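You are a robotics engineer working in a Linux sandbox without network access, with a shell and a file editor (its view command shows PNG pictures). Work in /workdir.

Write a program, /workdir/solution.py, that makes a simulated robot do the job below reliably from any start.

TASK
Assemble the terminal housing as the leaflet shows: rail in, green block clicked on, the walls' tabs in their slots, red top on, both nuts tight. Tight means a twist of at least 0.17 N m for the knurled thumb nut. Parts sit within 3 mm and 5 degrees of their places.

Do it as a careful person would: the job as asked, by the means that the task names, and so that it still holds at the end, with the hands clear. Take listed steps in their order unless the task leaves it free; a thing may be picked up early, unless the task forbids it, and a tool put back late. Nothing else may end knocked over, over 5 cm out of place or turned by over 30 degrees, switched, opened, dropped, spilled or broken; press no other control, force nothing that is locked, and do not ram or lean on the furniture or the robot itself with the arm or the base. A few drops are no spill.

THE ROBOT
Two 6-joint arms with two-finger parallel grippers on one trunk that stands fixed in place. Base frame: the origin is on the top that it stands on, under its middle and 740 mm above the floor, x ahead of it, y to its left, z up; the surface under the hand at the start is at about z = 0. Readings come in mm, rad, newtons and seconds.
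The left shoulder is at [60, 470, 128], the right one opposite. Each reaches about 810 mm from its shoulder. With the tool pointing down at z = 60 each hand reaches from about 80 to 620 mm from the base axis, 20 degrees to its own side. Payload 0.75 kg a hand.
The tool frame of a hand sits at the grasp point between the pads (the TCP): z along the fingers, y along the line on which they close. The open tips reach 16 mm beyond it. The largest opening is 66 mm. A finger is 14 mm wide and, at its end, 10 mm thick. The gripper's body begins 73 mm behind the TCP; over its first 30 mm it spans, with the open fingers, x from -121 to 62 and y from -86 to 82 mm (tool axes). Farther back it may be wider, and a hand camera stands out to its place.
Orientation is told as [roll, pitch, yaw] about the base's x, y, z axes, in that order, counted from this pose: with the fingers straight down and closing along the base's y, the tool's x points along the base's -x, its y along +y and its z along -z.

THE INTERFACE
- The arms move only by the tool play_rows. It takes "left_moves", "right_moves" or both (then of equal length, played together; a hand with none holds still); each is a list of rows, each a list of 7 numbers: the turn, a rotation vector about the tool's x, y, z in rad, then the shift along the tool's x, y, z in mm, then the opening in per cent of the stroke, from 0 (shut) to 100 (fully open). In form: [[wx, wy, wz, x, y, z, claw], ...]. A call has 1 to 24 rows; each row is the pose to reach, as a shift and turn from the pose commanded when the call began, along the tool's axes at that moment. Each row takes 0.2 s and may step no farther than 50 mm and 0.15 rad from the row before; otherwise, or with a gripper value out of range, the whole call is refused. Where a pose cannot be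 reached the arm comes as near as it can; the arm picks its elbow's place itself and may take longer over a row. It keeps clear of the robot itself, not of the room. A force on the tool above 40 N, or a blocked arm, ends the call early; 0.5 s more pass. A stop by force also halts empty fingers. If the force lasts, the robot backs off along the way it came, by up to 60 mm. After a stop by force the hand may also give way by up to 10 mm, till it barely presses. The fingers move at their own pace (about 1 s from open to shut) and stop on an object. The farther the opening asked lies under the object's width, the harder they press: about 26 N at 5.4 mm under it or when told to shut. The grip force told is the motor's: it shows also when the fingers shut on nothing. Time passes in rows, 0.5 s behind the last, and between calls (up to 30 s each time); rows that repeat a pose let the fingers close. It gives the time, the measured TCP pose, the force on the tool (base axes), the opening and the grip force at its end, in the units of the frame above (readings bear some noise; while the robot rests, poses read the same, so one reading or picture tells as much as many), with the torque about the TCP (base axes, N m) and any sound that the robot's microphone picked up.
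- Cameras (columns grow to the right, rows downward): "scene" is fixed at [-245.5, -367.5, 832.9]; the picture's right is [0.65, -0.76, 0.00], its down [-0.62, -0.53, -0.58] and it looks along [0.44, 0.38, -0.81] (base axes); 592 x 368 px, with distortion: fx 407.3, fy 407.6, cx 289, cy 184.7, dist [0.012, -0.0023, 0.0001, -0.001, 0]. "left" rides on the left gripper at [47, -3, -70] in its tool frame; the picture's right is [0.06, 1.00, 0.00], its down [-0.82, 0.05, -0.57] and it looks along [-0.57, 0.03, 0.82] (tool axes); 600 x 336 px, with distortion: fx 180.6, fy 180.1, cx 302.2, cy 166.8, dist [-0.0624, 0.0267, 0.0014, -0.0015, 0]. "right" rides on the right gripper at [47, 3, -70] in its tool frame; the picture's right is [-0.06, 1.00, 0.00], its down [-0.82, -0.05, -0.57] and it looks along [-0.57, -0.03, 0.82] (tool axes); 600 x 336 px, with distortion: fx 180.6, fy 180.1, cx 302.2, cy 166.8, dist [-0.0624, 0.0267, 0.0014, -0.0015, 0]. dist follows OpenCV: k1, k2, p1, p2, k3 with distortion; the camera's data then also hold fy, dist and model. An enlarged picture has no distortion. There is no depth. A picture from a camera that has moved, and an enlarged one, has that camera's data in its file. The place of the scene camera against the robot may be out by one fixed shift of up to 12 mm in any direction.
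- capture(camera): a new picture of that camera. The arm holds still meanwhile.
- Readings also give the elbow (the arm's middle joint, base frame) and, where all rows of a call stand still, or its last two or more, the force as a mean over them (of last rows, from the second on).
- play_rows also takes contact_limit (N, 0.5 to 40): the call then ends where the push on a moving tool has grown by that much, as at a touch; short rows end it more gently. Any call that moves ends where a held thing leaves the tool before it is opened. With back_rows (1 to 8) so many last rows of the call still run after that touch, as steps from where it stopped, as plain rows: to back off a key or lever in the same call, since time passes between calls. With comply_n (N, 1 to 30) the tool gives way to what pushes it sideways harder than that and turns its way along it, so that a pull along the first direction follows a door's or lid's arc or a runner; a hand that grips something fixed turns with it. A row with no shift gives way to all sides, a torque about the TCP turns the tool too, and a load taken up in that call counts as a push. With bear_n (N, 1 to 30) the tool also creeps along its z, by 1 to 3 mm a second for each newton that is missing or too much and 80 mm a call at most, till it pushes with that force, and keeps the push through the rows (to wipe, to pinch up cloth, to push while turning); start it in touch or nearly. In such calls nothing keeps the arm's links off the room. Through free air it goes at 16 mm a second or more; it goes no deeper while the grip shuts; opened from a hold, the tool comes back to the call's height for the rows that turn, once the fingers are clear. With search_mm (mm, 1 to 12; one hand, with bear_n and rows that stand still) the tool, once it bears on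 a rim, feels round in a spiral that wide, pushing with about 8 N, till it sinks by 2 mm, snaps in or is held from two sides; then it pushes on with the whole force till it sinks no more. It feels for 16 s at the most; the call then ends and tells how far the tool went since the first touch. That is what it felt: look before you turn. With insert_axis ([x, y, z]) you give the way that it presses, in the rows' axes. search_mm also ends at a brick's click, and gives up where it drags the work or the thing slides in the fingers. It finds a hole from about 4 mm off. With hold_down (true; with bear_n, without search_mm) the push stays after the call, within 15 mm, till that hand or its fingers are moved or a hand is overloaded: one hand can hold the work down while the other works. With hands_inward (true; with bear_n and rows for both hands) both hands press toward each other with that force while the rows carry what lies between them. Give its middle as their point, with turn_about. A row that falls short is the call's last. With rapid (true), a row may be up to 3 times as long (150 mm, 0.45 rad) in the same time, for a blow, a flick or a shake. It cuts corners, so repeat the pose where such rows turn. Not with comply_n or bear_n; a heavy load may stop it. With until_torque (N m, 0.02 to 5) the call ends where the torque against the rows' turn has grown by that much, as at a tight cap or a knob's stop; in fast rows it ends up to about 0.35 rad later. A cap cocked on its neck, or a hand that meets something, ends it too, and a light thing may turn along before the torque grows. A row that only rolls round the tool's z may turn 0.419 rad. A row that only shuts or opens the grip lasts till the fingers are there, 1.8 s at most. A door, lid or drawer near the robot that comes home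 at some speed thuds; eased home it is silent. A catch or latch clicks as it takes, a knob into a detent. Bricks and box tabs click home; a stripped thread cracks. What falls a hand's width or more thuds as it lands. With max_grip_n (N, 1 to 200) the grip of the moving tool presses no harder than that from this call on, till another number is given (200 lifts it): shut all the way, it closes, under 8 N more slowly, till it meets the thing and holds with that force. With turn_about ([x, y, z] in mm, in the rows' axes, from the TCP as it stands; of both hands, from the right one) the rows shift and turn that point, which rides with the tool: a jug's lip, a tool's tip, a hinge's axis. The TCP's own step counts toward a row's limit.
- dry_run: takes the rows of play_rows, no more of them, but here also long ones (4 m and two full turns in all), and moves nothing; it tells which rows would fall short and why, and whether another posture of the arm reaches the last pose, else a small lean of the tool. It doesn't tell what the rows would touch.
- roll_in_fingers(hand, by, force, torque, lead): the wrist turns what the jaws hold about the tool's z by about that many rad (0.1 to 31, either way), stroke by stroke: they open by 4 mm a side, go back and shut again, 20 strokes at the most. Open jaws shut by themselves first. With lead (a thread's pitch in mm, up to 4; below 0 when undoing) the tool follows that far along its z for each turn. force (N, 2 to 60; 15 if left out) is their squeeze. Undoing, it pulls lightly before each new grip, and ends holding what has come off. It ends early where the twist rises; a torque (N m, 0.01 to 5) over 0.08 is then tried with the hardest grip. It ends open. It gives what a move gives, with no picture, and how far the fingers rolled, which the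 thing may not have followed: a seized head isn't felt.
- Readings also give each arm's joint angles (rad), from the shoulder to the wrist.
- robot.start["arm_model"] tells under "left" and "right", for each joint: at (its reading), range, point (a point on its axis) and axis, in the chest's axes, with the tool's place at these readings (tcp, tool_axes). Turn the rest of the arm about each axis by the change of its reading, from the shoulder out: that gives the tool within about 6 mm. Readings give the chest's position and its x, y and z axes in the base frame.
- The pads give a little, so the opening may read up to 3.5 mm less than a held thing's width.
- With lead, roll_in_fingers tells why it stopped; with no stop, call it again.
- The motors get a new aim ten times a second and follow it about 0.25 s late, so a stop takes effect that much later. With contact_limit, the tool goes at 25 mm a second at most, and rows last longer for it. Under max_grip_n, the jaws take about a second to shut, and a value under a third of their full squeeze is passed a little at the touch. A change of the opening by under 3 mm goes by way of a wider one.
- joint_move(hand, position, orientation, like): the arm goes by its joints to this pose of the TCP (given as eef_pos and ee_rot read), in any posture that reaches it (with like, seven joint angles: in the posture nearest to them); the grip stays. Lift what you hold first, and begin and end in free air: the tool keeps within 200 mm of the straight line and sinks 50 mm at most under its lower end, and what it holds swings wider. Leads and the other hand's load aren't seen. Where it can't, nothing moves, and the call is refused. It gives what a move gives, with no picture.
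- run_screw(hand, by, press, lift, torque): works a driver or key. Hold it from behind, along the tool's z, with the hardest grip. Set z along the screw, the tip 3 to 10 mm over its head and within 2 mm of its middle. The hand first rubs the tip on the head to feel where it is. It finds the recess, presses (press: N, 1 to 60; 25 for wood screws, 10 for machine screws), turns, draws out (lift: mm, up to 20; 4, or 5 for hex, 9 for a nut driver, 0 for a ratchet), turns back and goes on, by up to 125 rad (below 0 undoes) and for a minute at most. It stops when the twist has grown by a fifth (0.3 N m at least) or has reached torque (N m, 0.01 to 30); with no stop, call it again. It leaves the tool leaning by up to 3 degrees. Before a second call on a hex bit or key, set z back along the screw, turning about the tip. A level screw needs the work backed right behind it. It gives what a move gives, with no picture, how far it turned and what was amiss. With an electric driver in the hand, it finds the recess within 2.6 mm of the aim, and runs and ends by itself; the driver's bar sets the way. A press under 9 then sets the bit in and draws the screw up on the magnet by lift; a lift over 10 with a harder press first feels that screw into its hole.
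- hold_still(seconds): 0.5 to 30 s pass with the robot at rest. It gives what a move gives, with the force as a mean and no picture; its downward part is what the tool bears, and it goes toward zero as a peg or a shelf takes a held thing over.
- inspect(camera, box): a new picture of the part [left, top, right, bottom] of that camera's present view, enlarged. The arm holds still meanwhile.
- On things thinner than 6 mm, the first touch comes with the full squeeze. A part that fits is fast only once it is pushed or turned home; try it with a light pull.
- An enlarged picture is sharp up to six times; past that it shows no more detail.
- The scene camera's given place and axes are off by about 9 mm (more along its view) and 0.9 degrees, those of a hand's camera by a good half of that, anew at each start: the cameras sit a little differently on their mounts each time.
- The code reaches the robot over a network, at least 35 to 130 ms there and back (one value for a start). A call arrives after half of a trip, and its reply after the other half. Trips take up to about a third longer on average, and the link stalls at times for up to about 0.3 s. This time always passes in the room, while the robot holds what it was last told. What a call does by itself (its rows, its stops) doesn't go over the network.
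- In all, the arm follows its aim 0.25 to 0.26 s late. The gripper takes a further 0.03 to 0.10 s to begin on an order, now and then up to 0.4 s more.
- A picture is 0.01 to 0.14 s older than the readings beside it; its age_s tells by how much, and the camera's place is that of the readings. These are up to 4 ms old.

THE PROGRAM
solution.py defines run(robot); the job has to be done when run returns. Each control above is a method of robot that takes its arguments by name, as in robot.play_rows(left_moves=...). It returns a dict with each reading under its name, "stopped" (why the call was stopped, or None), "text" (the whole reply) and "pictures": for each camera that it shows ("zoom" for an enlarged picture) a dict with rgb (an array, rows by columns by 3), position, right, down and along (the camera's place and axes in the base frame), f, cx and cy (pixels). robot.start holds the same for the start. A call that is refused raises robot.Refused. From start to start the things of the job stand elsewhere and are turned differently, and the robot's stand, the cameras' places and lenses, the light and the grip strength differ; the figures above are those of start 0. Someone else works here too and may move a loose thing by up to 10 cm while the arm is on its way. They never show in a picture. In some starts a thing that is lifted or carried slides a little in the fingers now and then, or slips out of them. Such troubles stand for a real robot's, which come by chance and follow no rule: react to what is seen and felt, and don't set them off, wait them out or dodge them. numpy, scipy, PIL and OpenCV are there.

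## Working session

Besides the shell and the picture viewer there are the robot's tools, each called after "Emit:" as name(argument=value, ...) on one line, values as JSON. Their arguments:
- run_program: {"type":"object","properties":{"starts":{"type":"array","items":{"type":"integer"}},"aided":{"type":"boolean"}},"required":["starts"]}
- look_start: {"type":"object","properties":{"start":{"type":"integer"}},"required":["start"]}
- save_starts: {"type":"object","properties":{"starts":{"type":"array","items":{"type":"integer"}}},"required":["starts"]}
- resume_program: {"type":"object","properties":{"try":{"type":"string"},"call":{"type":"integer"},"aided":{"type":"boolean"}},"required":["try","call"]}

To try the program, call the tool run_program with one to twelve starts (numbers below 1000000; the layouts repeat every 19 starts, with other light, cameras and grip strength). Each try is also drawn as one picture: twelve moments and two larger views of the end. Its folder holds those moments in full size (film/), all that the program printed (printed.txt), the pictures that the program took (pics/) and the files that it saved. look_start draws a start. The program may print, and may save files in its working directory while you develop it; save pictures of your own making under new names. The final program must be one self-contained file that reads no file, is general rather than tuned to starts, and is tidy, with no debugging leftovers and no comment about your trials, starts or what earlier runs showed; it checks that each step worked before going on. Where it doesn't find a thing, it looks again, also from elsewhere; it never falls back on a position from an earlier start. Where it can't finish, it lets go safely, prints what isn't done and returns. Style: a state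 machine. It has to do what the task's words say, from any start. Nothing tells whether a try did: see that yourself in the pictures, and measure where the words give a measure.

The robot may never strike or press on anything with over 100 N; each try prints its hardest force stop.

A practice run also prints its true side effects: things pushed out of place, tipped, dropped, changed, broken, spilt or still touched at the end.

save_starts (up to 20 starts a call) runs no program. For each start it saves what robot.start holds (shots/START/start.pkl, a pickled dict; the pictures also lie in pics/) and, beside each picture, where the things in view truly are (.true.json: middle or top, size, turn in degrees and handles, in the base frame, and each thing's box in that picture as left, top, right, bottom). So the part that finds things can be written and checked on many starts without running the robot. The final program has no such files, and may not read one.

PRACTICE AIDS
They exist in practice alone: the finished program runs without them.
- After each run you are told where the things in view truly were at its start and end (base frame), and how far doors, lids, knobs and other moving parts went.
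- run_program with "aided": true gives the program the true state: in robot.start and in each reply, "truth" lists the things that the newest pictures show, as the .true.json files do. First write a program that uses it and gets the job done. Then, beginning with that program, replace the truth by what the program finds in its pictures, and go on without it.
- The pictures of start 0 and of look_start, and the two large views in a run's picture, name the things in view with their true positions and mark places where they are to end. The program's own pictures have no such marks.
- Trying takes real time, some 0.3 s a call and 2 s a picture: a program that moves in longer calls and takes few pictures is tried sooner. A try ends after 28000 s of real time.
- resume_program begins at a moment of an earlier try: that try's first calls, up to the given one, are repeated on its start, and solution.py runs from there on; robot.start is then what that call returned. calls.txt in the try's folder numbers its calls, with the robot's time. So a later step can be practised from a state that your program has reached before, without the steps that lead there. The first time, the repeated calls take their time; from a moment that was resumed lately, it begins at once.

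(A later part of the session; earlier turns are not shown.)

```bash
cd /workdir; cat src/i_job.py
```

```text
# --------------------------------------------------------------------------- the job

ORDER = ("rail", "block", "wall", "top", "nut")
# Where to aim beside the seat on one try after the other, along and across the base.
DITHER = ((0, 0), (0, 0), (0, 0.8), (0, -0.8), (1.1, 0), (-1.1, 0))
NUT_OPENING = 33.0    # the fingers pass the top's handle at this opening
TIGHT = 0.17          # N m
PATIENCE = 14         # setbacks in a row after which the job is given up


class Setback(Exception):
    """A step did not work out."""


class State(enum.Enum):
    (SURVEY, CHOOSE, SEARCH, FETCH, STAGE, HAND_OVER, BRING, ALIGN, INSERT, THREAD, SCREW, TIGHTEN, RELEASE, VERIFY,
     RECOVER, FINISH, DONE) = range(17)


class Job:
    """Each state is the method of its name, which gives the next state or raises a setback."""

    def __init__(self, robot):
        self.link = Link(robot)
        self.scene = Scene([Arm(self.link, "left"), Arm(self.link, "right")])
        self.mover = Mover(self.scene)
        self.finder = Survey(self.scene, self.mover)
        self.planner = Planner(self.scene, self.mover)
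        self.state, self.plan, self.calibrated = State.SURVEY, None, False
        self.setbacks = 0         # since the last part was done
        self.tries = 0            # to seat the part with its present hold
        self.lead = np.zeros(2)   # how far beside the seat to aim, to make up for misses
        self.strokes, self.tight = 0, False       # of the present nut

    def step(self):
        try:
            self.state = getattr(self, self.state.name.lower())()
        except Exception as trouble:
            print(f"{self.state.name}: {trouble}")
            note("!!", self.state.name, trouble)
            self.setbacks, self.tries = self.setbacks + 1, self.tries + 2
            if self.state is State.FINISH:
                self.state = State.DONE
            else:
                self.state = State.RECOVER if self.setbacks < PATIENCE + 3 else State.FINISH

    # ---- finding and choosing

    def survey(self):
        scene, finder = self.scene, self.finder
        shots = []
        for arm in scene.arms:
            own = finder.sweep(arm, 0.52 + 0.1 * math.sin(2 * self.setbacks), 60 * math.sin(self.setbacks))
            if own:
                arm.gains = colour_gains(own)
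            shots += own
        if not (shots and finder.meet_base(shots)):
            raise Setback("the base is not to be seen")
        finder.locate(scene.leaflet, shots)
        if not all([finder.calibrate(arm) for arm in scene.arms[::-1]]):
            raise Setback("the hands saw too little of the base")
        scene.pin()
        for part in scene.parts[1:]:
            finder.locate(part, shots)
        self.calibrated = True
        return State.CHOOSE

    def choose(self):
        parts = self.scene.parts
        held = next((part for part in parts if part.arm), None)
        undone = ([part for part in parts if part.kind == kind and not part.done] for kind in ORDER)
        due = next(filter(None, undone), None)
        if self.setbacks >= PATIENCE or not due:
            return State.FINISH
        if not self.calibrated:
            return State.SURVEY
        if any(part.missing for part in parts):
            return State.SEARCH
        if held:
            hopeful = self.tries < len(DITHER)
            if hopeful and held.fallen and self.planner.takings(held, held.hold):
                return State.HAND_OVER
            ending = hopeful and held in due and not held.fallen and self.planner.ending(held.arm, held, held.hold)
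            self.plan = ending or self.planner.put_down(held)
            return State.BRING if ending else State.STAGE if self.plan else State.FINISH
        if self.plan and self.plan.part in due and self.plan.part.seat is not None:
            self.watch()
            return State.VERIFY
        self.plan = self.planner.plan([part for part in due if part.loose], 1.5 * self.setbacks)
        if self.plan is None:
            for part in due:
                part.missing = True
            self.setbacks += 4
            raise Setback(f"no {due[0].kind} within reach")
        return State.FETCH

    def search(self):
        part = next(part for part in self.scene.parts if part.missing)
        if not self.finder.search(part):
            if part is self.scene.base:
                self.setbacks += 4
            else:
                part.put()
                part.missing = False
            raise Setback(f"a {part.kind} is not to be seen")
        return State.CHOOSE

    # ---- taking and carrying

    def fetch(self):
        scene, arm, part, grasp = self.scene, self.plan.arm, self.plan.part, GRASPS[self.plan.part.lie]

        def tool(height=0.0):
            return raised(scene.place(part) @ inv(self.plan.hold), height)

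        def look(margin):
            if not scene.check(arm, part, margin):
                part.missing = True
                raise Setback(f"the {part.kind} is not where it was")

        self.travel(arm, tool(CARRY), tool())
        part.loosen(4.0, 0.04)
        look(25.0)
        arm.glide(tool(part.shape.corners[-1, 2] - grasp.tip[2] + 14), 20.0)
        look(15.0)
        arm.grip(grasp.opening)
        arm.glide(tool(), 8.0)
        look(15.0)
        arm.settle(tool(), 0.7 if part.kind == "nut" else 1.0, lever=40.0, depth=0.6, tries=6)
        arm.grip(0.0)
        note("grip", arm.width, arm.reading("grasp_force"), to_twist(inv(tool()) @ arm.tool())[:3])
        if not self.grips(arm, part.lie):
            part.missing = True
            raise Setback(f"the fingers did not close on the {part.kind}")
        hold = self.plan.hold @ pose((inv(arm.tool() @ self.plan.hold) @ scene.place(part))[:3, 3])
        hold[1, 3] = self.plan.hold[1, 3]
        part.put(arm=arm, hold=hold)
        arm.rise(CARRY - scene.corners(part)[:, 2].min())
        self.tries = 0
        if part.fallen:
            if leaning(part.lie, hold):
                part.hold, part.lie = hold @ FALLEN[part.lie], part.kind
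            return State.CHOOSE
        return State.STAGE if self.plan.seat is None else State.BRING

    @staticmethod
    def grips(arm, lie):
        width = GRASPS[lie].width
        return max(width - 5, 0.3) < arm.width < width + 4

    def travel(self, arm, tool, then, floor=88.0):
        """Takes the hand to a pose, with room to go on to another."""
        goal, onward = arm.joints_for(tool, -0.04), arm.joints_for(then, -0.04)
        if goal is None or onward is None or not self.mover.bring(arm, goal, then=[onward], floor=floor):
            self.tries = len(DITHER)
            raise Setback(f"the {arm.name} hand finds no way")

    def stage(self):
        scene, arm, part, place = self.scene, self.plan.arm, self.plan.part, self.plan.stage

        def tool(height):
            return raised(place, height) @ inv(part.hold)

        self.travel(arm, tool(CARRY), tool(0.0))
        scene.check_hold(arm)
        arm.glide(tool(8.0), 14.0)
        arm.glide(tool(0.0), 3.0, learn=False)
        arm.press(arm.tool(), 3.0)
        note("staged", scene.place(part)[2, 3])
        scene.check_hold(arm)
        if scene.place(part)[2, 3] > (14 if part.kind == "wall" else 6):
            for other in scene.parts[2:]:
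                other.missing = other.loose
            raise Setback("something is in the way on the table")
        arm.relax()
        spot = Spot(scene.place(part), 4.0, 0.04)
        arm.grip(GRASPS[part.lie].opening)
        part.put(spot=spot)
        self.clear(arm)
        return State.CHOOSE

    def hand_over(self):
        """Rights a fallen part: the other hand takes it over from its upper side."""
        scene, part = self.scene, self.plan.part
        giver, taker, upright = part.arm, scene.other(part.arm), FALLEN[part.lie]
        scene.check_hold(giver)
        meeting = self.planner.meeting(part)
        if meeting is None:
            self.tries = len(DITHER)
            raise Setback(f"the hands find no way to turn the {part.kind} over")
        offer, hold = meeting

        def tool(back=0.0):
            return scene.place(part) @ upright @ inv(hold) @ pose(-back * Z)

        self.mover.rest(taker)
        self.travel(giver, offer, offer)
        goal = taker.joints_for(tool(STAND_OFF))
        if goal is None or not self.mover.go(taker, goal, floor=100.0):
            raise Setback(f"the {taker.name} hand finds no way")
        taker.grip(GRASPS[part.kind].opening)
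        try:
            for back in (35.0, 0.0):
                scene.check(taker, part, 25.0)
                taker.glide(tool(back), 8.0)
            taker.settle(tool(), 0.8, lever=30.0, depth=0.6, tries=6)
            taker.grip(0.0)
            note("take", taker.width, taker.reading("grasp_force"))
            if not self.grips(taker, part.kind):
                taker.grip(GRASPS[part.kind].opening)
                raise Setback(f"the other hand did not close on the {part.kind}")
        except Setback:
            taker.withdraw(STAND_OFF)
            raise
        opening, part.lie = GRASPS[part.lie].opening, part.kind
        part.put(arm=taker, hold=hold)
        giver.grip(opening)
        giver.withdraw(STAND_OFF)
        giver.grip(STROKE)
        self.mover.rest(giver)
        self.tries = 0
        return State.CHOOSE

    def clear(self, arm):
        """Lifts an empty hand above everything and opens it."""
        arm.rise(CARRY + TIP + 15 - arm.tool()[2, 3])
        arm.grip(STROKE)

    # ---- seating

    def above_seat(self, height, beside=(0, 0)):
        """The tool's pose at which the held part is this far above its seat."""
        return raised(self.scene.base.spot.place @ flat(*beside, 0) @ self.plan.seat, height) @ inv(self.plan.part.hold)

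    def height(self):
        return self.scene.place(self.plan.part)[2, 3] - self.plan.seat[2, 3]

    def measure(self):
        """Sets the hold anew from both hands' pictures. Gives the twist from the seat to the part."""
        scene, arm, part = self.scene, self.plan.arm, self.plan.part
        found = scene.relate(part, [scene.other(arm), arm])
        if found is None:
            raise Setback(f"the {'base' if scene.base.missing else part.kind} does not show")
        part.set_hold(inv(arm.tool()) @ scene.base.spot.place @ found)
        if askew(part.lie, part.hold, 4.5):
            raise Setback("the nut is askew in the fingers")
        place = scene.base.spot.place @ self.plan.seat
        if self.planner.strain(arm, part, place, part.hold, -5.0, spare=-0.03) == math.inf:
            raise Setback(f"the {part.kind} cannot be seated as it is held")
        return to_twist(inv(self.plan.seat) @ found)

    def watch(self):
        """Takes the free hand to where it sees the seat."""
        watcher = self.scene.other(self.plan.arm)
        views = self.planner.watch_poses(self.plan)
        if not any(self.mover.go(watcher, q, floor=90.0) for q in views[self.setbacks % 3:][:6]):
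            raise Setback("the free hand finds no view of the base")

    def bring(self):
        scene, arm, part, seat = self.scene, self.plan.arm, self.plan.part, self.plan.seat
        scene.check_hold(arm)
        if askew(part.lie, part.hold):
            raise Setback("the nut is askew in the fingers")
        self.travel(arm, self.above_seat(CARRY - seat[2, 3]), self.above_seat(0.0))
        self.watch()
        self.lead = np.zeros(2)
        if part.kind == "nut":
            self.measure_top()
        self.measure()
        if part.kind == "wall":
            outward = 10 * unit(seat[:2, 3])
            height = next((height for height in (75.0, 65.0) if arm.line(self.above_seat(height, outward), 12.0)), 55.0)
            arm.glide(self.above_seat(height, outward))
            arm.glide(self.above_seat(SEATS["wall"][1] + 18, outward))
            self.measure()
        return State.ALIGN

    def align(self):
        arm, part = self.plan.arm, self.plan.part
        if self.tries >= len(DITHER):
            raise Setback(f"the {part.kind} does not go into its seat")
        entry, beside = SEATS[part.kind][1], self.lead + DITHER[self.tries]
        self.tries += 1
        arm.glide(self.above_seat(entry + 4, beside), 8.0)
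        self.measure()
        arm.settle(self.above_seat(entry + 2.5, beside), 0.55, lever=25.0 if part.kind == "nut" else 50.0, depth=0.2)
        note("aligned", to_twist(inv(self.above_seat(entry + 2.5, beside)) @ arm.tool())[:3])
        return State.INSERT

    def back_out(self):
        """Lifts the held part off what it met, for another try."""
        self.scene.base.loosen(1.0, 0.008)
        self.plan.arm.rise(SEATS[self.plan.part.kind][1] + 6 - self.height(), 5.0)
        self.measure()
        return State.ALIGN

    def insert(self):
        arm, kind = self.plan.arm, self.plan.part.kind
        entry, beside = SEATS[kind][1], self.lead + DITHER[self.tries - 1]
        self.link.sounds.clear()
        arm.glide(self.above_seat(entry - (3 if kind == "nut" else 6), beside), 2.5, learn=False)
        note("in", self.height(), to_twist(inv(self.above_seat(0)) @ arm.tool())[:2])
        if kind == "nut":
            return State.THREAD
        if self.height() > entry - 3:
            arm.press(self.above_seat(self.height(), beside), 5.0)
            note("nudge", self.height(), to_twist(inv(self.above_seat(0)) @ arm.tool())[:2])
        if self.height() > entry - 2.5 and kind != "block":
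            return self.back_out()
        if self.height() > 10:
            arm.glide(self.above_seat(0.0), 6.0, learn=False)
        clicked = False
        for force in (4, 9, 15, 22)[:4 if kind == "block" else 2]:
            arm.press(self.above_seat(self.height()), force)
            clicked = any("snap" in sound or "click" in sound for sound in self.link.sounds)
            note("press", force, self.height(), to_twist(inv(self.above_seat(0)) @ arm.tool())[:2], self.link.sounds)
            if clicked and force > 4:
                break
        self.scene.base.loosen(1.0, 0.008)
        if kind == "block":
            return State.RELEASE if clicked else self.back_out()
        return State.RELEASE if self.sits(self.measure()) else self.back_out()

    @staticmethod
    def sits(error):
        """Whether a twist from the seat leaves a part seated."""
        note("sits", error * [1, 1, 1, 57, 57, 57])
        return np.linalg.norm(error[:2]) < 2.8 and abs(error[2]) < 1.8 and np.linalg.norm(error[3:]) < 2 * DEG

    def release(self):
        arm, part = self.plan.arm, self.plan.part
        arm.relax()
        arm.grip({"wall": 10.0, "nut": NUT_OPENING}.get(part.kind, GRASPS[part.lie].opening))
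        part.put(seat=self.plan.seat)
        self.clear(arm)
        return State.VERIFY

    def verify(self):
        scene, part = self.scene, self.plan.part
        scene.base.loosen(1.0, 0.008)
        found = scene.relate(part, [scene.other(self.plan.arm), self.plan.arm])
        if scene.base.missing:
            raise Setback("the base does not show")
        if found is None:
            part.put(astray=scene.place(part))
            part.missing = True
            raise Setback(f"the {part.kind} is not in its seat")
        error = to_twist(inv(self.plan.seat) @ found)
        if part.kind == "nut" and not (self.tight and error[2] < 2.8):
            return State.SCREW
        if not self.sits(error) and part.kind not in ("block", "nut"):
            part.put(astray=scene.base.spot.place @ found)
            raise Setback(f"the {part.kind} does not sit right")
        note("verified", part.kind, error * [1, 1, 1, 57, 57, 57])
        part.seat, part.done, self.setbacks = self.plan.seat @ flat(*error[LEVEL]), True, 0
        return State.CHOOSE

    # ---- the nuts

    def measure_top(self):
        """The top has some play on the studs and moves when a nut is turned; the aim at a stud relies on it."""
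        scene, arm = self.scene, self.plan.arm
        top = next(part for part in scene.parts if part.kind == "top")
        found = scene.relate(top, [scene.other(arm), arm])
        if found is not None:
            top.seat = top.seat @ flat(*to_twist(inv(top.seat) @ found)[LEVEL])

    def on_stud(self, leeway):
        """Whether the held nut is seen to be right over its stud and to have sunk onto it. Where it
        has missed, the next try allows for that."""
        scene, arm = self.scene, self.plan.arm
        scene.base.loosen(0.7, 0.005)
        found = scene.relate(self.plan.part, [scene.other(arm), arm])
        if found is None:
            return False
        error = (found - self.plan.seat)[:3, 3]
        note("thread", error, leeway, self.lead)
        if np.linalg.norm(error[:2]) + error[2] < SEATS["nut"][1] + leeway:
            return True
        self.lead = np.clip(self.lead - 0.6 * (error[:2] - DITHER[self.tries - 1]), -1.3, 1.3)
        return False

    def thread(self):
        """Gives the nut a first turn, and keeps hold of it till it is known to stay on its stud."""
        arm, part, leeway = self.plan.arm, self.plan.part, 0.3 + 0.1 * self.tries
        arm.press(self.above_seat(self.height()), 4.0)
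        if not self.on_stud(leeway):
            return self.back_out()
        before = self.height()
        self.turn_nut(ROLL - arm.aim[5], until_torque=0.2)
        drawn_down = before - self.height() > 0.3
        note("sank", before - self.height())
        if not self.on_stud(leeway + 2.0 * drawn_down):
            self.turn_nut(-ROLL - 0.2 - arm.aim[5])
            return self.back_out()
        part.put(seat=raised(self.plan.seat, SEATS["nut"][1] - 2))
        self.strokes, self.tight = 0, False
        return State.SCREW

    def take_nut(self):
        """Takes a new hold of the nut on its stud, with the wrist turned back. Gives how high the nut stands."""
        scene, arm, part = self.scene, self.plan.arm, self.plan.part

        def tool(height=0.0):
            return self.planner.over_stud(arm, self.plan.seat, height)

        if arm.claw == 0:
            arm.relax()
            arm.grip(NUT_OPENING)
            arm.roll(-ROLL - arm.aim[5])
            arm.idle_twists.append(abs(arm.twist))
        else:
            self.plan = self.planner.nearest_hand(self.plan)
            arm = self.plan.arm
            self.travel(arm, tool(35.0), tool())
            self.watch()
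            arm.grip(NUT_OPENING)
        scene.base.loosen(0.7, 0.005)
        found = scene.relate(part, [scene.other(arm), arm])
        if found is None:
            raise Setback("the nut does not show on its stud")
        height = found[2, 3] - self.plan.seat[2, 3]
        part.seat = raised(self.plan.seat, height)
        if np.linalg.norm((tool() - arm.tool())[:3, 3]) > 4:
            arm.glide(tool(), 6.0)
        arm.settle(tool(), 0.9, lever=25.0, depth=0.3, tries=5)
        arm.grip(0.0)
        if not self.grips(arm, part.lie):
            raise Setback("the fingers did not close on the nut")
        arm.press(arm.tool(), 3.0)
        return height

    def turn_nut(self, angle, pace=0.4, **options):
        """Tells whether the turn ended early."""
        stopped = self.plan.arm.roll(angle, pace, **options)
        if not self.grips(self.plan.arm, "nut"):
            raise Setback("the nut slipped from the fingers")
        return stopped

    def screw(self):
        """One quick stroke of the wrist, unless the nut is nearly down."""
        self.strokes, self.tight = self.strokes + 1, False
        if self.strokes > 18:
            self.setbacks = PATIENCE
            raise Setback("the nut does not get tight")
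        height = self.take_nut()
        note("stroke", height, self.plan.arm.width)
        return State.TIGHTEN if height < 2.0 or self.turn_nut(2 * ROLL, until_torque=0.13) else State.SCREW

    def tighten(self):
        """Turns on in steps, short ones while the nut resists, till the twist, less the wrist's own
        friction, is well over the demand; then a little farther."""
        arm = self.plan.arm
        friction = np.median(arm.idle_twists or [0.12]) + 0.02
        twists, short_steps = [], 2
        while len(twists) < 14 and arm.aim[5] < ROLL + 0.28 * (short_steps > 0):
            stopped = self.turn_nut(0.025) if short_steps else self.turn_nut(0.3, 0.1, until_torque=0.11)
            twist = arm.twist - friction
            note("  turn", short_steps, arm.q[5], twist, arm.width, stopped or "")
            twists = twists + [twist] if short_steps else []
            short_steps = 3 if stopped or twist > 0.09 else max(short_steps - 1, 0)
            if twists and (twist > 1.8 * TIGHT or sum(value > 1.3 * TIGHT for value in twists) > 2):
                self.turn_nut(0.05)
                note("tighten", friction, twists, arm.twist - friction, arm.width)
                print(f"A nut is turned with {max(*twists, arm.twist - friction):.2f} N m.")
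                self.tight = True
                return State.RELEASE
        return State.SCREW

    # ---- setbacks and the end

    def recover(self):
        """Finds out what the hands still hold, and lifts them clear."""
        for arm in self.scene.arms:
            part = arm.held
            if part and not self.grips(arm, part.lie):
                print(f"The {part.kind} slipped from the {arm.name} hand.")
                part.put(spot=Spot(self.scene.place(part), 30.0, 0.5))
                part.missing = True
            arm.relax()
            if arm.held:
                arm.rise(CARRY - self.scene.corners(part)[:, 2].min(), 10.0)
            elif arm.claw < 100:
                if arm.claw == 0 and arm.width > 0.6:
                    arm.grip(arm.width + 10)
                self.clear(arm)
            else:
                arm.rise(CARRY + TIP + 15 - arm.tool()[2, 3])
        return State.CHOOSE

    def finish(self):
        for arm in self.scene.arms:
            try:
                if arm.held:
                    self.plan = self.planner.put_down(arm.held)
                    if self.plan:
                        self.stage()
                self.mover.rest(arm)
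            except (Setback, Blocked, self.link.robot.Refused) as trouble:
                print(f"The {arm.name} hand did not get clear: {trouble}")
        undone = [part.kind for part in self.scene.parts[2:] if not part.done]
        print("Not done: " + ", ".join(undone) if undone else "The housing is assembled and both nuts are tight.")
        return State.DONE


def run(robot):
    job = Job(robot)
    while job.state is not State.DONE:
        job.step()
```

```bash
cd /workdir; cat src/h_plan.py; cat src/c_parts.py
```

```text
# --------------------------------------------------------------------------- what to hold where

# tip: where the fingertips go on the part; yaws: how the tool may be turned on it;
# width: what the fingers close on; opening: how wide they come and go.
Grasp = collections.namedtuple("Grasp", "tip yaws width opening")
GRASPS = {"rail": Grasp((0, 0, 3.5), (0, 180), 35.0, 50.0),
          "block": Grasp((0, 0, 13), (0, 180, 90, 270), 42.0, 58.0),
          "wall": Grasp((0, -21, 44), (0, 180), 2.0, 18.0),
          "top": Grasp((0, 0, 14.5), (0, 180), 15.5, 32.0),
          "nut": Grasp((0, 0, 4.5), range(0, 360, 30), 23.5, 38.0),
          "rail over": Grasp((32, 0, 7.5), (0, 180), 27.0, 44.0),
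          "block over": Grasp((0, 0, 14), (0, 180, 90, 270), 42.0, 58.0),
          "block on side": Grasp((0, 4, 25), (90, 270), 40.0, 56.0),
          "block on end": Grasp((-4, 0, 22), (0, 180), 43.5, 58.0),
          "wall over": Grasp((0, -21, 38), (0, 180), 2.0, 18.0),
          "wall on back": Grasp((74, -4, 22), (90, 270), 2.0, 18.0),
          "wall on ends": Grasp((62, 4, 32), (0, 180), 55.0, 66.0),
          "nut over": Grasp((0, 0, 3), range(0, 360, 30), 23.5, 38.0),
          "nut on rim": Grasp((0, 0, 3), (0, 180), 23.5, 38.0),
          "nut aslant": Grasp((-1.5, 0, 3), (0, 180), 23.5, 38.0)}
# Where a part ends on the base, and how far above that it first meets what guides it.
SEATS = {"rail": (flat(0, 0, 0, DECK), 64.0), "block": (flat(0, 0, 0, 26.5), 9.0),
         "wall": (flat(0, -23, 0, 8.0), 8.0), "top": (flat(0, 0, 0, 62.5), 9.5),
         "nut": (flat(STUD_X, 0, 0, 72.5), 7.5)}
CARRY = 98.0          # a part's underside this high clears everything but the leaflet
STAND_OFF = 70.0      # from this far a hand comes to a part in the other hand
ROLL = 2.6            # the wrist turns a nut from minus this to plus this

# `seat` is None where the part is only brought to `stage`, for a better hold.
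Plan = collections.namedtuple("Plan", "cost arm part hold seat stage")


def askew(lie, hold, offset=2.5):
    """Whether this is a hold of a nut that is no good for turning it."""
    return lie == "nut" and (np.linalg.norm(hold[:2, 2]) > DEG or abs(hold[0, 3]) > offset)


def leaning(lie, hold):
    """Whether a fallen part in this hold can be stood upright by leaning the tool."""
    return (hold @ FALLEN[lie])[2, 2] < -math.cos(40 * DEG)


class Planner:
    """Chooses the hand and the hold that bring a part to its seat, by way of the table if need be."""

    def __init__(self, scene, mover):
        self.scene, self.mover = scene, mover
        self.random = np.random.default_rng(2)

    @staticmethod
    def holds(lie):
        """The part's poses in the tool's frame, each with how far the tool leans."""
        grasp = GRASPS[lie]
        for lean, yaw in itertools.product((0, 14, -14, 28, -28), grasp.yaws):
            tip = np.add(grasp.tip, 7 * abs(math.sin(lean * DEG)) * Z)
            yield inv(pose(tip, rot(Z * yaw * DEG) @ TOOL_DOWN @ rot(Y * lean * DEG)) @ pose(-TIP * Z)), abs(lean)

    def seats(self, kind):
        """The free seats for a part of this kind, in every way that it may be turned."""
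        taken = [part.seat[:2, 3] for part in self.scene.parts if part.kind == kind and part.seat is not None]
        seats = [seat for seat in (SEATS[kind][0], HALF_TURN @ SEATS[kind][0])
                 if all(np.linalg.norm(seat[:2, 3] - other) > 20 for other in taken)]
        return [seat @ flat(0, 0, yaw * DEG) for seat in seats for yaw in (range(0, 360, 45) if kind == "nut" else [0])]

    def strain(self, arm, part, place, hold, least_room=1.5, roll=0.0, spare=0.06):
        """How awkward it is to come down on a part at this place; infinite where it can't be done."""
        tool = place @ inv(hold)
        qs = [arm.joints_for(raised(tool, s * (CARRY - place[2, 3])), spare) for s in (0, 0.3, 1)]
        if any(q is None for q in qs) or np.abs(qs[0] - qs[2]).max() > 1.0:
            return math.inf
        room = self.mover.room(arm, qs, GRASPS[part.lie].opening, ignore=[part], other_q=False).min()
        if room < least_room:
            return math.inf
        return 3 * max(0.0, 1.0 - qs[0][2]) + 0.1 * max(0.0, 12 - room) + 0.1 * abs(qs[0][5] - roll)

    def ending(self, arm, part, hold):
        """The best seat for a part that is held like this, or None. A nut comes with the wrist turned back."""
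        if askew(part.lie, hold):
            return None
        base, roll = self.scene.base.spot.place, -ROLL if part.kind == "nut" else 0.0
        spare = 0.0 if part.arm else 0.06
        cost, seat = min(((self.strain(arm, part, base @ seat, hold, -3.0, roll, spare), seat)
                          for seat in self.seats(part.kind)), key=lambda option: option[0])
        return Plan(cost, arm, part, hold, seat, None) if cost < math.inf else None

    def endings(self, part, chance):
        """For each arm and hold, the best seat and what it costs, with up to `chance` added by lot."""
        found = []
        for arm, (hold, lean) in itertools.product(self.scene.arms, self.holds(part.lie)):
            plan = self.ending(arm, part, hold) if lean <= 14 else None
            if plan:
                found.append(plan._replace(cost=plan.cost + 0.15 * lean + chance * self.random.random()))
        return found

    def direct(self, part, place, endings):
        plans = [plan._replace(cost=plan.cost + self.strain(plan.arm, part, place, plan.hold)) for plan in endings]
        return min((plan for plan in plans if plan.cost < math.inf), key=lambda plan: plan.cost, default=None)

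    def stages(self, part):
        """Free places on the table between the arms, those with most room first."""
        others = [other for other in self.scene.parts if other is not part and other.loose]
        solids = np.concatenate([moved_planes(self.scene.place(other), box_planes(*other.shape.corners[[0, -1]])[None])
                                 for other in others])
        outline = part.shape.point[::8] * (1, 1, 0) + 2 * Z
        found = []
        for x, y, yaw in itertools.product(range(110, 441, 30), range(-210, 211, 30),
                                           [0] if part.lie in ROUND else range(0, 360, 45)):
            place = flat(x, y, yaw * DEG)
            points = apply(place, outline)
            room = min(distance_to(points, solids).min(), np.linalg.norm(points, axis=1).min() - 60)
            if room > 18:
                found.append((min(room, 45) - 0.1 * abs(y) - 0.1 * abs(x - 220), place))
        return [place for _, place in sorted(found, key=lambda option: -option[0])]

    def starts(self, part, chance):
        """All plans that take the part up, the best first. With more chance, they may leave less room."""
        place, room = self.scene.place(part), max(1.5 - chance, -2.5)
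        plans = [Plan(self.strain(arm, part, place, hold, room) + 0.05 * lean + chance * self.random.random(),
                      arm, part, hold, None, None)
                 for arm, (hold, lean) in itertools.product(self.scene.arms, self.holds(part.lie))]
        return sorted((plan for plan in plans if plan.cost < math.inf), key=lambda plan: plan.cost)

    def righting(self, part, chance):
        """A plan that takes up a fallen part so that it can be stood up or handed over; else one
        that can at least bring it into the open."""
        plans = self.starts(part, chance)
        good = (plan for plan in plans if leaning(part.lie, plan.hold) or self.takings(part, plan.hold))
        return next(itertools.chain(good, plans), None)

    def relay(self, part, endings, chance):
        """A plan that brings the part to where a direct plan can take it."""
        starts, plans = self.starts(part, chance)[:8], []
        for stage in self.stages(part)[:300] if starts and endings else ():
            first = min((plan._replace(cost=plan.cost + self.strain(plan.arm, part, stage, plan.hold), stage=stage)
                         for plan in starts), key=lambda plan: plan.cost)
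            second = self.direct(part, stage, endings) if first.cost < math.inf else None
            if second:
                plans.append(first._replace(cost=first.cost + second.cost + 4))
            if len(plans) == 10:
                break
        return min(plans, key=lambda plan: plan.cost, default=None)

    def put_down(self, part):
        """A plan that stands a held part on the table, or None."""
        plans = (Plan(self.strain(part.arm, part, stage, part.hold), part.arm, part, part.hold, None, stage)
                 for stage in self.stages(part))
        return next((plan for plan in plans if plan.cost < math.inf), None)

    def plan(self, parts, chance):
        """The best plan for any one of these parts, or None. With some chance, a lesser one may win."""
        fallen = next(filter(None, (self.righting(part, chance) for part in parts if part.fallen)), None)
        if fallen:
            return fallen
        parts = [part for part in parts if not part.fallen]
        endings = {part: self.endings(part, chance) for part in parts}
        plans = [self.direct(part, self.scene.place(part), endings[part]) for part in parts]
        if not any(plan and plan.cost < 5 + chance for plan in plans):
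            plans += [self.relay(part, endings[part], chance) for part in parts]
        return min(filter(None, plans), key=lambda plan: plan.cost, default=None)

    def takings(self, part, hold):
        """For a fallen part that is held like this, the best upright holds in which the other hand can take it
        over, each with its cost and the taker's pose against the giver's."""
        giver, taker = (np.concatenate([hand_spheres(width) - (0, 0, back, 0) for back in (0, 20)
                                        for width in (GRASPS[lie].width, GRASPS[lie].opening)])
                        for lie in (part.lie, part.kind))
        found = []
        for taken, lean in self.holds(part.kind):
            across = hold @ FALLEN[part.lie] @ inv(taken)
            gap = sphere_gap(np.c_[apply(across, taker[:, :3]), taker[:, 3]][None], giver)[0]
            if gap > 2.5:
                found.append((0.1 * lean - 0.3 * min(gap, 8), taken, across))
        return sorted(found, key=lambda option: option[0])[:4]

    def meeting(self, part):
        """The pose in which to offer a fallen part to the other hand, and that hand's hold; or None."""
        hands, takings, found = (part.arm, self.scene.other(part.arm)), self.takings(part, part.hold), []
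        for turn, (cost, taken, across) in itertools.product(Rotation.random(1500, self.random).as_matrix(), takings):
            tool = pose(self.random.uniform((200, -80, 220), (400, 80, 300)), turn)
            qs = [arm.joints_for(T @ pose(-back * Z), 0.12) for arm, T in zip(hands, (tool, tool @ across))
                  for back in (0, STAND_OFF)]
            if all(q is not None for q in qs):
                strain = np.abs(np.subtract(qs, (0, 0, 1.7, 0, 1.2, 0))).max(axis=0) @ (0, 0, 0.5, 1, 1, 0.2)
                found.append((cost + strain, tool, taken, (qs[:2], qs[2:])))
        for _, tool, taken, ways in sorted(found, key=lambda option: option[0]):
            if all(self.mover.room(arm, qs, STROKE, other_q=False).min() > 50 for arm, qs in zip(hands, ways)):
                return tool, taken
        return None

    def over_stud(self, arm, seat, height=0.0):
        """The tool's pose for a hold of the nut at this seat, with the wrist turned back."""
        tips = apply(self.scene.base.spot.place @ seat, (6.0 + height) * Z)
        return arm.tool(np.r_[(arm.solve(pose(tips + TIP * Z, TOOL_DOWN)) - arm.offsets)[:5], -ROLL])

    def nearest_hand(self, plan):
        """The plan with the arm that stretches least to its seat."""
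        seat = self.scene.base.spot.place @ plan.seat
        return plan._replace(arm=min(self.scene.arms, key=lambda arm: np.linalg.norm(arm.shoulder - seat[:3, 3])))

    def watch_poses(self, plan):
        """Readings from which the other hand sees both the base and the part above its seat, best first."""
        scene, holder, watcher = self.scene, plan.arm, self.scene.other(plan.arm)
        base = scene.base.spot.place
        place = raised(base @ plan.seat, SEATS[plan.part.kind][1] + 3)
        tool = place @ inv(plan.hold)
        works = [holder.solve(raised(tool, height)) - holder.offsets for height in (-10, CARRY - place[2, 3])]
        if plan.part.kind == "nut":
            works += [np.r_[works[0][:5], roll] for roll in np.linspace(-ROLL, ROLL, 8)]
        solids = [moved_planes(scene.place(part), part.shape.solids) for part in scene.parts
                  if not (part.lost or part is plan.part)]
        solids += [moved_planes(place, plan.part.shape.solids),
                   moved_planes(tool, finger_solids(GRASPS[plan.part.kind].width))]
        solids, target = np.concatenate(solids), (base[:3, 3] + place[:3, 3]) / 2 + 25 * Z
        found = []
        for distance, bearing, elevation in itertools.product((330, 390, 470), range(0, 360, 20), (30, 42)):
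            q = self.mover.aimed(watcher, target, distance, bearing * DEG, elevation * DEG)
            if q is None or min(self.mover.room(watcher, q, STROKE, other_q=work)[0] for work in works) < 30:
                continue
            eye, merit = (watcher.tool(q) @ watcher.mount)[:3, 3], elevation ** 0.5 / distance
            for shape, at, power in ((plan.part.shape, place, 1.0), (scene.base.shape, base, 0.4)):
                _, _, probe, facing = shape.facing(apply(inv(at), eye))
                merit *= shape.weight[facing][~hidden(apply(at, probe[facing]), eye, solids)].sum() ** power
            found.append((merit / (1 + 0.03 * np.abs(q - watcher.q).sum()), q))
        return [q for _, q in sorted(found, key=lambda option: -option[0])]
# --------------------------------------------------------------------------- the parts
# A part's frame lies under its middle, with x along its length and z up.

DECK = 16.0           # height of the base's upper face
STUD_X, STUD_TOP = 55.0, 80.0


def base_shape():
    shape = Shape(slack=0.6)
    shape.block((-87, -57, 0), (87, 57, DECK), YELLOW, 0.5, radius=1.0, foot=False)
    for i in (-1, 1):
        for j in (-1, 1):
            shape.rectangle((40 * i, 44 * j, DECK), 17.3 * X, 2.8 * Y, DARK)
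            shape.rectangle((74 * i, 15 * j, DECK), 2.8 * X, 17.3 * Y, DARK)
        shape.edge((-84, 56.8 * i, 0.8), (84, 56.8 * i, 0.8), unit(i * Y - 0.2 * Z), Z, -1, YELLOW, 0.25)
        shape.edge((86.8 * i, -54, 0.8), (86.8 * i, 54, 0.8), unit(i * X - 0.2 * Z), Z, -1, YELLOW, 0.25)
        shape.post(STUD_X * i, 0, DECK + 20, STUD_TOP - 2, 3.0, ANY, 0.8)
        shape.solid((STUD_X * i - 2.2, -2.2, DECK), (STUD_X * i + 2.2, 2.2, STUD_TOP))
    return shape.done()


def rail_shape():
    shape = Shape()
    for j in (-1, 1):
        shape.patch([(68 * j, 12.1 * j, 15), (68 * j, 17.5 * j, 15), (-68 * j, 17.5 * j, 15), (-68 * j, 12.1 * j, 15)],
                    Z, GREY, closed=False)
        shape.ridge((-68, 12.1 * j, 15), (68, 12.1 * j, 15), Z, -j * Y, ANY, 0.3)
        shape.patch([(68 * j, -11 * j, 1.5), (68 * j, 11 * j, 1.5)], Z, GREY, closed=False)
        shape.disc((STUD_X * j, 0, 1.5), 3.8, NOT_GREY, 2.0)
        shape.disc((STUD_X * j, 0, 0), 3.8, ANY, 2.0, up=-1)
        shape.patch([(-68 * j, 17.5 * j, 14.5), (68 * j, 17.5 * j, 14.5)], -Z, GREY, closed=False)
        shape.patch([(68 * j, 13 * j, 0), (68 * j, -13 * j, 0)], -Z, GREY, closed=False)
        shape.ridge((-68, 13.5 * j, 0), (68, 13.5 * j, 0), -Z, j * Y, ANY, 0.3, radius=0.4)
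        shape.solid((-68, 12.1 * j, 13.5), (68, 17.5 * j, 15))
        shape.solid((-68, 12.1 * j, 0), (68, 13.5 * j, 15))
        for i in (-1, 1):
            shape.rectangle((23.2 * i, 15 * j, 19), 2.4 * X, 4 * Y, ANY, 0.5)
    shape.solid((-68, -12, 0), (68, 12, 1.5))
    return shape.done()


def block_shape():
    shape = Shape()
    shape.block((-20, -21.9, 4.5), (20, 21.9, 30.5), GREEN, radius=0.5, foot=False)
    shape.rectangle((0, 0, 30.5), 39.3 * X, 6 * Y, GREY)
    for j in (-1, 1):
        for i in range(-2, 3):
            shape.disc((8 * i, 12 * j, 30.7), 2.1, LIGHT, 0.5, count=8)
            shape.rectangle((8 * i, 21.9 * j, 16), 6.8 * Z, 4.6 * j * X, DARK, 0.5)
        shape.ridge((-19.5, 21.9 * j, 0), (19.5, 21.9 * j, 0), j * Y, -Z, GREEN)
        shape.ridge((20 * j, -18, 4.5), (20 * j, 18, 4.5), j * X, -Z, GREEN)
        shape.solid((-20, 18.7 * j, 0.3), (20, 21.7 * j, 4.5))
    return shape.done()


def wall_shape():
    """The long plate lies at y = -21; the two bent ends point towards +y."""
    shape = Shape()
    shape.patch([(x, y, 63) for x, y in ((-75, -22.1), (75, -22.1), (75, 22.1), (72.8, 22.1), (72.8, -19.9),
                                         (-72.8, -19.9), (-72.8, 22.1), (-75, 22.1))], Z, GREY)
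    shape.patch([(x, -22, z) for x, z in ((-8.7, 25.7), (-2, 25.7), (9.1, 35.6), (-2, 45.5), (-8.7, 45.5),
                                          (2.4, 35.6))], -Y, DARK)
    shape.solid((-75, -22, 8), (75, -20, 63))
    for low, high in ((-73, -49), (-31, 31), (49, 73)):
        shape.patch([(high, -22.1, 8), (low, -22.1, 8)], -Z, GREY, closed=False)
        shape.patch([(low, -19.9, 8), (high, -19.9, 8)], -Z, GREY, closed=False)
    for y, face in ((-22, -Y), (-20, Y)):
        shape.ridge((-73, y, 63), (73, y, 63), face, Z, ANY, 0.4)
        for low, high in ((-73, -49), (-31, 31), (49, 73)):
            shape.ridge((low, y, 8), (high, y, 8), face, -Z, ANY, 0.4)
        for x in (-40, 40):
            shape.ridge((x - 5, y, 0), (x + 5, y, 0), face, -Z, ANY, 0.4)
            for i in (-1, 1):
                shape.ridge((x + 8 * i, y, 3.5), (x + 8 * i, y, 7.5), face, i * X, ANY, 0.6)
        for k in range(5):
            for j in (-1, 1):
                shape.ridge((28 + 8 * k + 1.5 * j, y, 24), (28 + 8 * k + 1.5 * j, y, 48), face, -j * X, ANY, 0.2)
    for i in (-1, 1):
        shape.solid((75 * i, -22, 8), (73 * i, 22, 63))
        shape.solid((32 * i, -22, 0), (48 * i, -20, 8))
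        shape.solid((75 * i, 0, 0), (73 * i, 16, 8))
        shape.ridge((75 * i, -22, 9), (75 * i, -22, 62), i * X, -Y, ANY, 0.4)
        for x, face in ((75 * i, i * X), (73 * i, -i * X)):
            shape.ridge((x, -20, 63), (x, 21, 63), face, Z, ANY, 0.4)
            shape.ridge((x, 22, 9), (x, 22, 62), face, Y, ANY, 0.4)
            shape.ridge((x, -20, 8), (x, -1, 8), face, -Z, ANY, 0.4)
            shape.ridge((x, 3, 0), (x, 13, 0), face, -Z, ANY, 0.4)
    return shape.done()


def top_shape():
    shape = Shape()
    shape.block((-78.45, -48.45, 0), (78.45, 48.45, 10), RED, 0.7, radius=1.0)
    shape.rectangle((0, 0, 30), 35.8 * X, 15.5 * Y, GREY)
    shape.solid((-18, -7.7, 10), (18, 7.7, 30))
    for i in (-1, 1):
        shape.disc((STUD_X * i, 0, 10), 3.65, ANY, 1.5)
        shape.patch([(17.9 * i, 7.7 * i, 11.5), (17.9 * i, 15.9 * i, 11.5), (-17.9 * i, 15.9 * i, 11.5),
                     (-17.9 * i, 7.7 * i, 11.5)], Z, GREY, closed=False)
    return shape.done()


def nut_shape(tilt=0):
    """Where it is tilted, its -x side is up."""
    shape = Shape(slack=0.6)
    for z, radius, channel, count, up in ((15, 11.6, GREY, 48, 1), (15, 3.2, ANY, 24, 1), (5, 11.6, GREY, 48, -1),
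                                          (0, 7.3, ANY, 32, -1), (0, 3.2, ANY, 24, -1)):
        if channel == ANY or not tilt or (tilt < 90 and up > 0):
            shape.disc((0, 0, z), radius, channel, count=count, up=up)
    if tilt:
        arc = [rot(Z * angle * DEG) @ X for angle in range(112, 249, 8)]
        for (z, radius, inward), (a, b) in itertools.product(((15, 11.7, -Z), (5, 11.7, Z), (0, 7.3, Z)),
                                                             itertools.pairwise(arc)):
            shape.edge(radius * a + z * Z, radius * b + z * Z, unit(a + b), inward, -1, ANY, 2.0)
        shape.post(0, 0, 5.5, 14.5, 11.7, ANY)
    shape.solid((-8, -8, 5), (8, 8, 15))
    shape.solid((-5, -5, 0), (5, 5, 5))
    return shape.done()


def leaflet_shape():
    """A board that leans back on a stand; it faces -y."""
    shape = Shape(step=8.0)
    face = unit((0, -265, 148))
    shape.patch([(-210, -91, 0), (210, -91, 0), (210, 57, 265), (-210, 57, 265)], face, GREY)
    back = unit((0, 265, 42))
    shape.solids.append(np.array([[*face, 91 * face[1]], [*back, -102 * back[1]], [1, 0, 0, -210], [-1, 0, 0, -210],
                                  [0, 0, 1, -267], [0, 0, -1, 0]]))
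    return shape.done()


SHAPES = {"leaflet": leaflet_shape(), "base": base_shape(), "rail": rail_shape(), "block": block_shape(),
          "wall": wall_shape(), "top": top_shape(), "nut": nut_shape()}


# How a part may lie after a fall, by its turn from upright in degrees. Upright, its lie is named as its kind.
TUMBLES = {"rail over": 180 * X, "block over": 180 * X, "block on side": 90 * X, "block on end": 90 * Y,
           "wall over": 180 * Y, "wall on back": 90 * X, "wall on ends": -90 * X, "nut over": 180 * X,
           "nut on rim": 90 * Y, "nut aslant": 50 * Y}
ROUND, EDGE_ON = ("nut", "nut over"), ("wall", "wall over")      # as seen from above


def upright_frame(lie):
    """The upright part's frame, seen from one under the middle of the lying part."""
    turn = rot(TUMBLES[lie] * DEG)
    points = SHAPES[lie.split()[0]].point @ turn.T
    low, high = points.min(axis=0), points.max(axis=0)
    return pose(-np.r_[(low + high)[:2] / 2, low[2]], turn)


def fallen_shape(lie):
    """Metal looks grey only where it faces up; elsewhere it mirrors the table."""
    kind = lie.split()[0]
    shape = (nut_shape(TUMBLES[lie][1]) if kind == "nut" else SHAPES[kind]).moved(FALLEN[lie])
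    shape.rows[(shape.channel == GREY) & (shape.first[:, 2] < 0.7), 13] = ANY
    return shape.done()


FALLEN = {lie: upright_frame(lie) for lie in TUMBLES}
SHAPES.update({lie: fallen_shape(lie) for lie in TUMBLES})
```

```bash
cd /workdir; ls runs/043_start149 | head -80; tail -60 runs/043_start149/printed.txt | cut -c1-200; cat tmp/rl.py; cat dev/stub.py
```

```text
calls.txt
ck_062_CHOOSE.pkl
ck_062_FETCH.pkl
ck_076_STAGE.pkl
ck_087_CHOOSE.pkl
ck_087_FETCH.pkl
ck_097_BRING.pkl
ck_103_ALIGN.pkl
ck_106_INSERT.pkl
ck_112_RELEASE.pkl
ck_116_VERIFY.pkl
ck_118_CHOOSE.pkl
ck_118_FETCH.pkl
ck_128_STAGE.pkl
ck_139_CHOOSE.pkl
ck_139_FETCH.pkl
ck_149_BRING.pkl
ck_155_ALIGN.pkl
ck_162_INSERT.pkl
ck_165_RELEASE.pkl
ck_169_VERIFY.pkl
ck_171_CHOOSE.pkl
ck_171_FETCH.pkl
ck_181_BRING.pkl
ck_190_ALIGN.pkl
ck_198_INSERT.pkl
ck_203_RELEASE.pkl
ck_207_VERIFY.pkl
ck_209_CHOOSE.pkl
ck_209_FETCH.pkl
ck_218_BRING.pkl
ck_226_ALIGN.pkl
ck_233_INSERT.pkl
ck_238_RELEASE.pkl
ck_242_VERIFY.pkl
ck_244_CHOOSE.pkl
ck_244_FETCH.pkl
ck_253_STAGE.pkl
ck_263_CHOOSE.pkl
ck_263_FETCH.pkl
ck_273_BRING.pkl
ck_278_ALIGN.pkl
ck_283_INSERT.pkl
ck_288_RELEASE.pkl
ck_292_VERIFY.pkl
ck_294_CHOOSE.pkl
ck_294_FETCH.pkl
ck_308_STAGE.pkl
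ck_318_CHOOSE.pkl
ck_318_FETCH.pkl
ck_331_RECOVER.pkl
ck_335_CHOOSE.pkl
ck_335_SEARCH.pkl
ck_346_CHOOSE.pkl
ck_346_FETCH.pkl
ck_362_STAGE.pkl
ck_372_CHOOSE.pkl
ck_372_FETCH.pkl
ck_386_RECOVER.pkl
ck_390_CHOOSE.pkl
ck_390_SEARCH.pkl
ck_401_CHOOSE.pkl
ck_401_FETCH.pkl
ck_412_STAGE.pkl
ck_424_CHOOSE.pkl
ck_424_FETCH.pkl
ck_436_BRING.pkl
ck_447_ALIGN.pkl
ck_452_INSERT.pkl
ck_453_THREAD.pkl
ck_459_SCREW.pkl
ck_470_SCREW.pkl
ck_478_SCREW.pkl
ck_487_SCREW.pkl
ck_497_SCREW.pkl
ck_505_SCREW.pkl
ck_512_TIGHTEN.pkl
ck_532_SCREW.pkl
ck_539_TIGHTEN.pkl
ck_552_RELEASE.pkl
FETCH: stopped in row 9 (left hand): the held thing left the tool; the commanded pose is now the measured one
The nut slipped from the left hand.
FETCH: stopped in row 11 (left hand): the held thing left the tool; the commanded pose is now the measured one
The nut slipped from the left hand.
A nut is turned with 0.33 N m.
CHOOSE: no nut within reach
CHOOSE: no nut within reach
CHOOSE: no nut within reach
Not done: nut
import sys; sys.path.insert(0,'/workdir/dev')
from harness import *
import glob
prog.note=lambda *a:None
def loadck(f):
    job=pickle.load(open(f,'rb'))
    fix(job)
    return job
def shot(job,run,n):
    d=json.load(open(f'{run}/pics/{n:03d}_zoom.json')); d['rgb']=cv2.imread(f'{run}/pics/{n:03d}_zoom.png')[:,:,::-1]
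    arm=min(job.scene.arms,key=lambda a:np.linalg.norm(apply(a.read_pose(),a.given_mount[:3,3])-d['position']))
    return Shot(d,arm)
def pics(run): return sorted(int(os.path.basename(f)[:3]) for f in glob.glob(run+'/pics/*_zoom.json'))
def matching(job,run,arm):
    p=apply(arm.read_pose(),arm.given_mount[:3,3])
    return [n for n in pics(run) if np.linalg.norm(p-json.load(open(f'{run}/pics/{n:03d}_zoom.json'))['position'])<.6]
def shots_at(job,run,call):
    """the pictures of the inspect calls just before this call, by arm"""
    calls=[l.split() for l in open(run+'/calls.txt')]
    ins=[int(c[0]) for c in calls if c[3]=='inspect']; P=pics(run)
    return [shot(job,run,P[ins.index(c)]) for c in (call-1,call) if c in ins]
def overlay(look,s,parts,k=1.5):
    im=cv2.resize(np.clip(s.rgb,0,255).astype(np.uint8)[:,:,::-1],None,fx=k,fy=k,interpolation=cv2.INTER_CUBIC)
    for p in parts:
        E=look.fit.edges(s,look.bodies[p])
        if not len(E.pixel): continue
        o,c=E.match(s,3)
        for u,n,oo,cc,tt in zip(E.pixel,E.normal,o,c,E.tolerance):
            col=(0,255,0) if abs(oo)<tt and cc>.3 else (255,0,255) if cc>.3 else (255,255,0)
            cv2.circle(im,tuple(int(x) for x in np.round(((u+.5)*k-.5)*16)),18,col,-1,cv2.LINE_AA,4)
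    return im
import sys; sys.path.insert(0,'/workdir/dev')
from harness import *
def run(robot):
    drive(start(robot))
```

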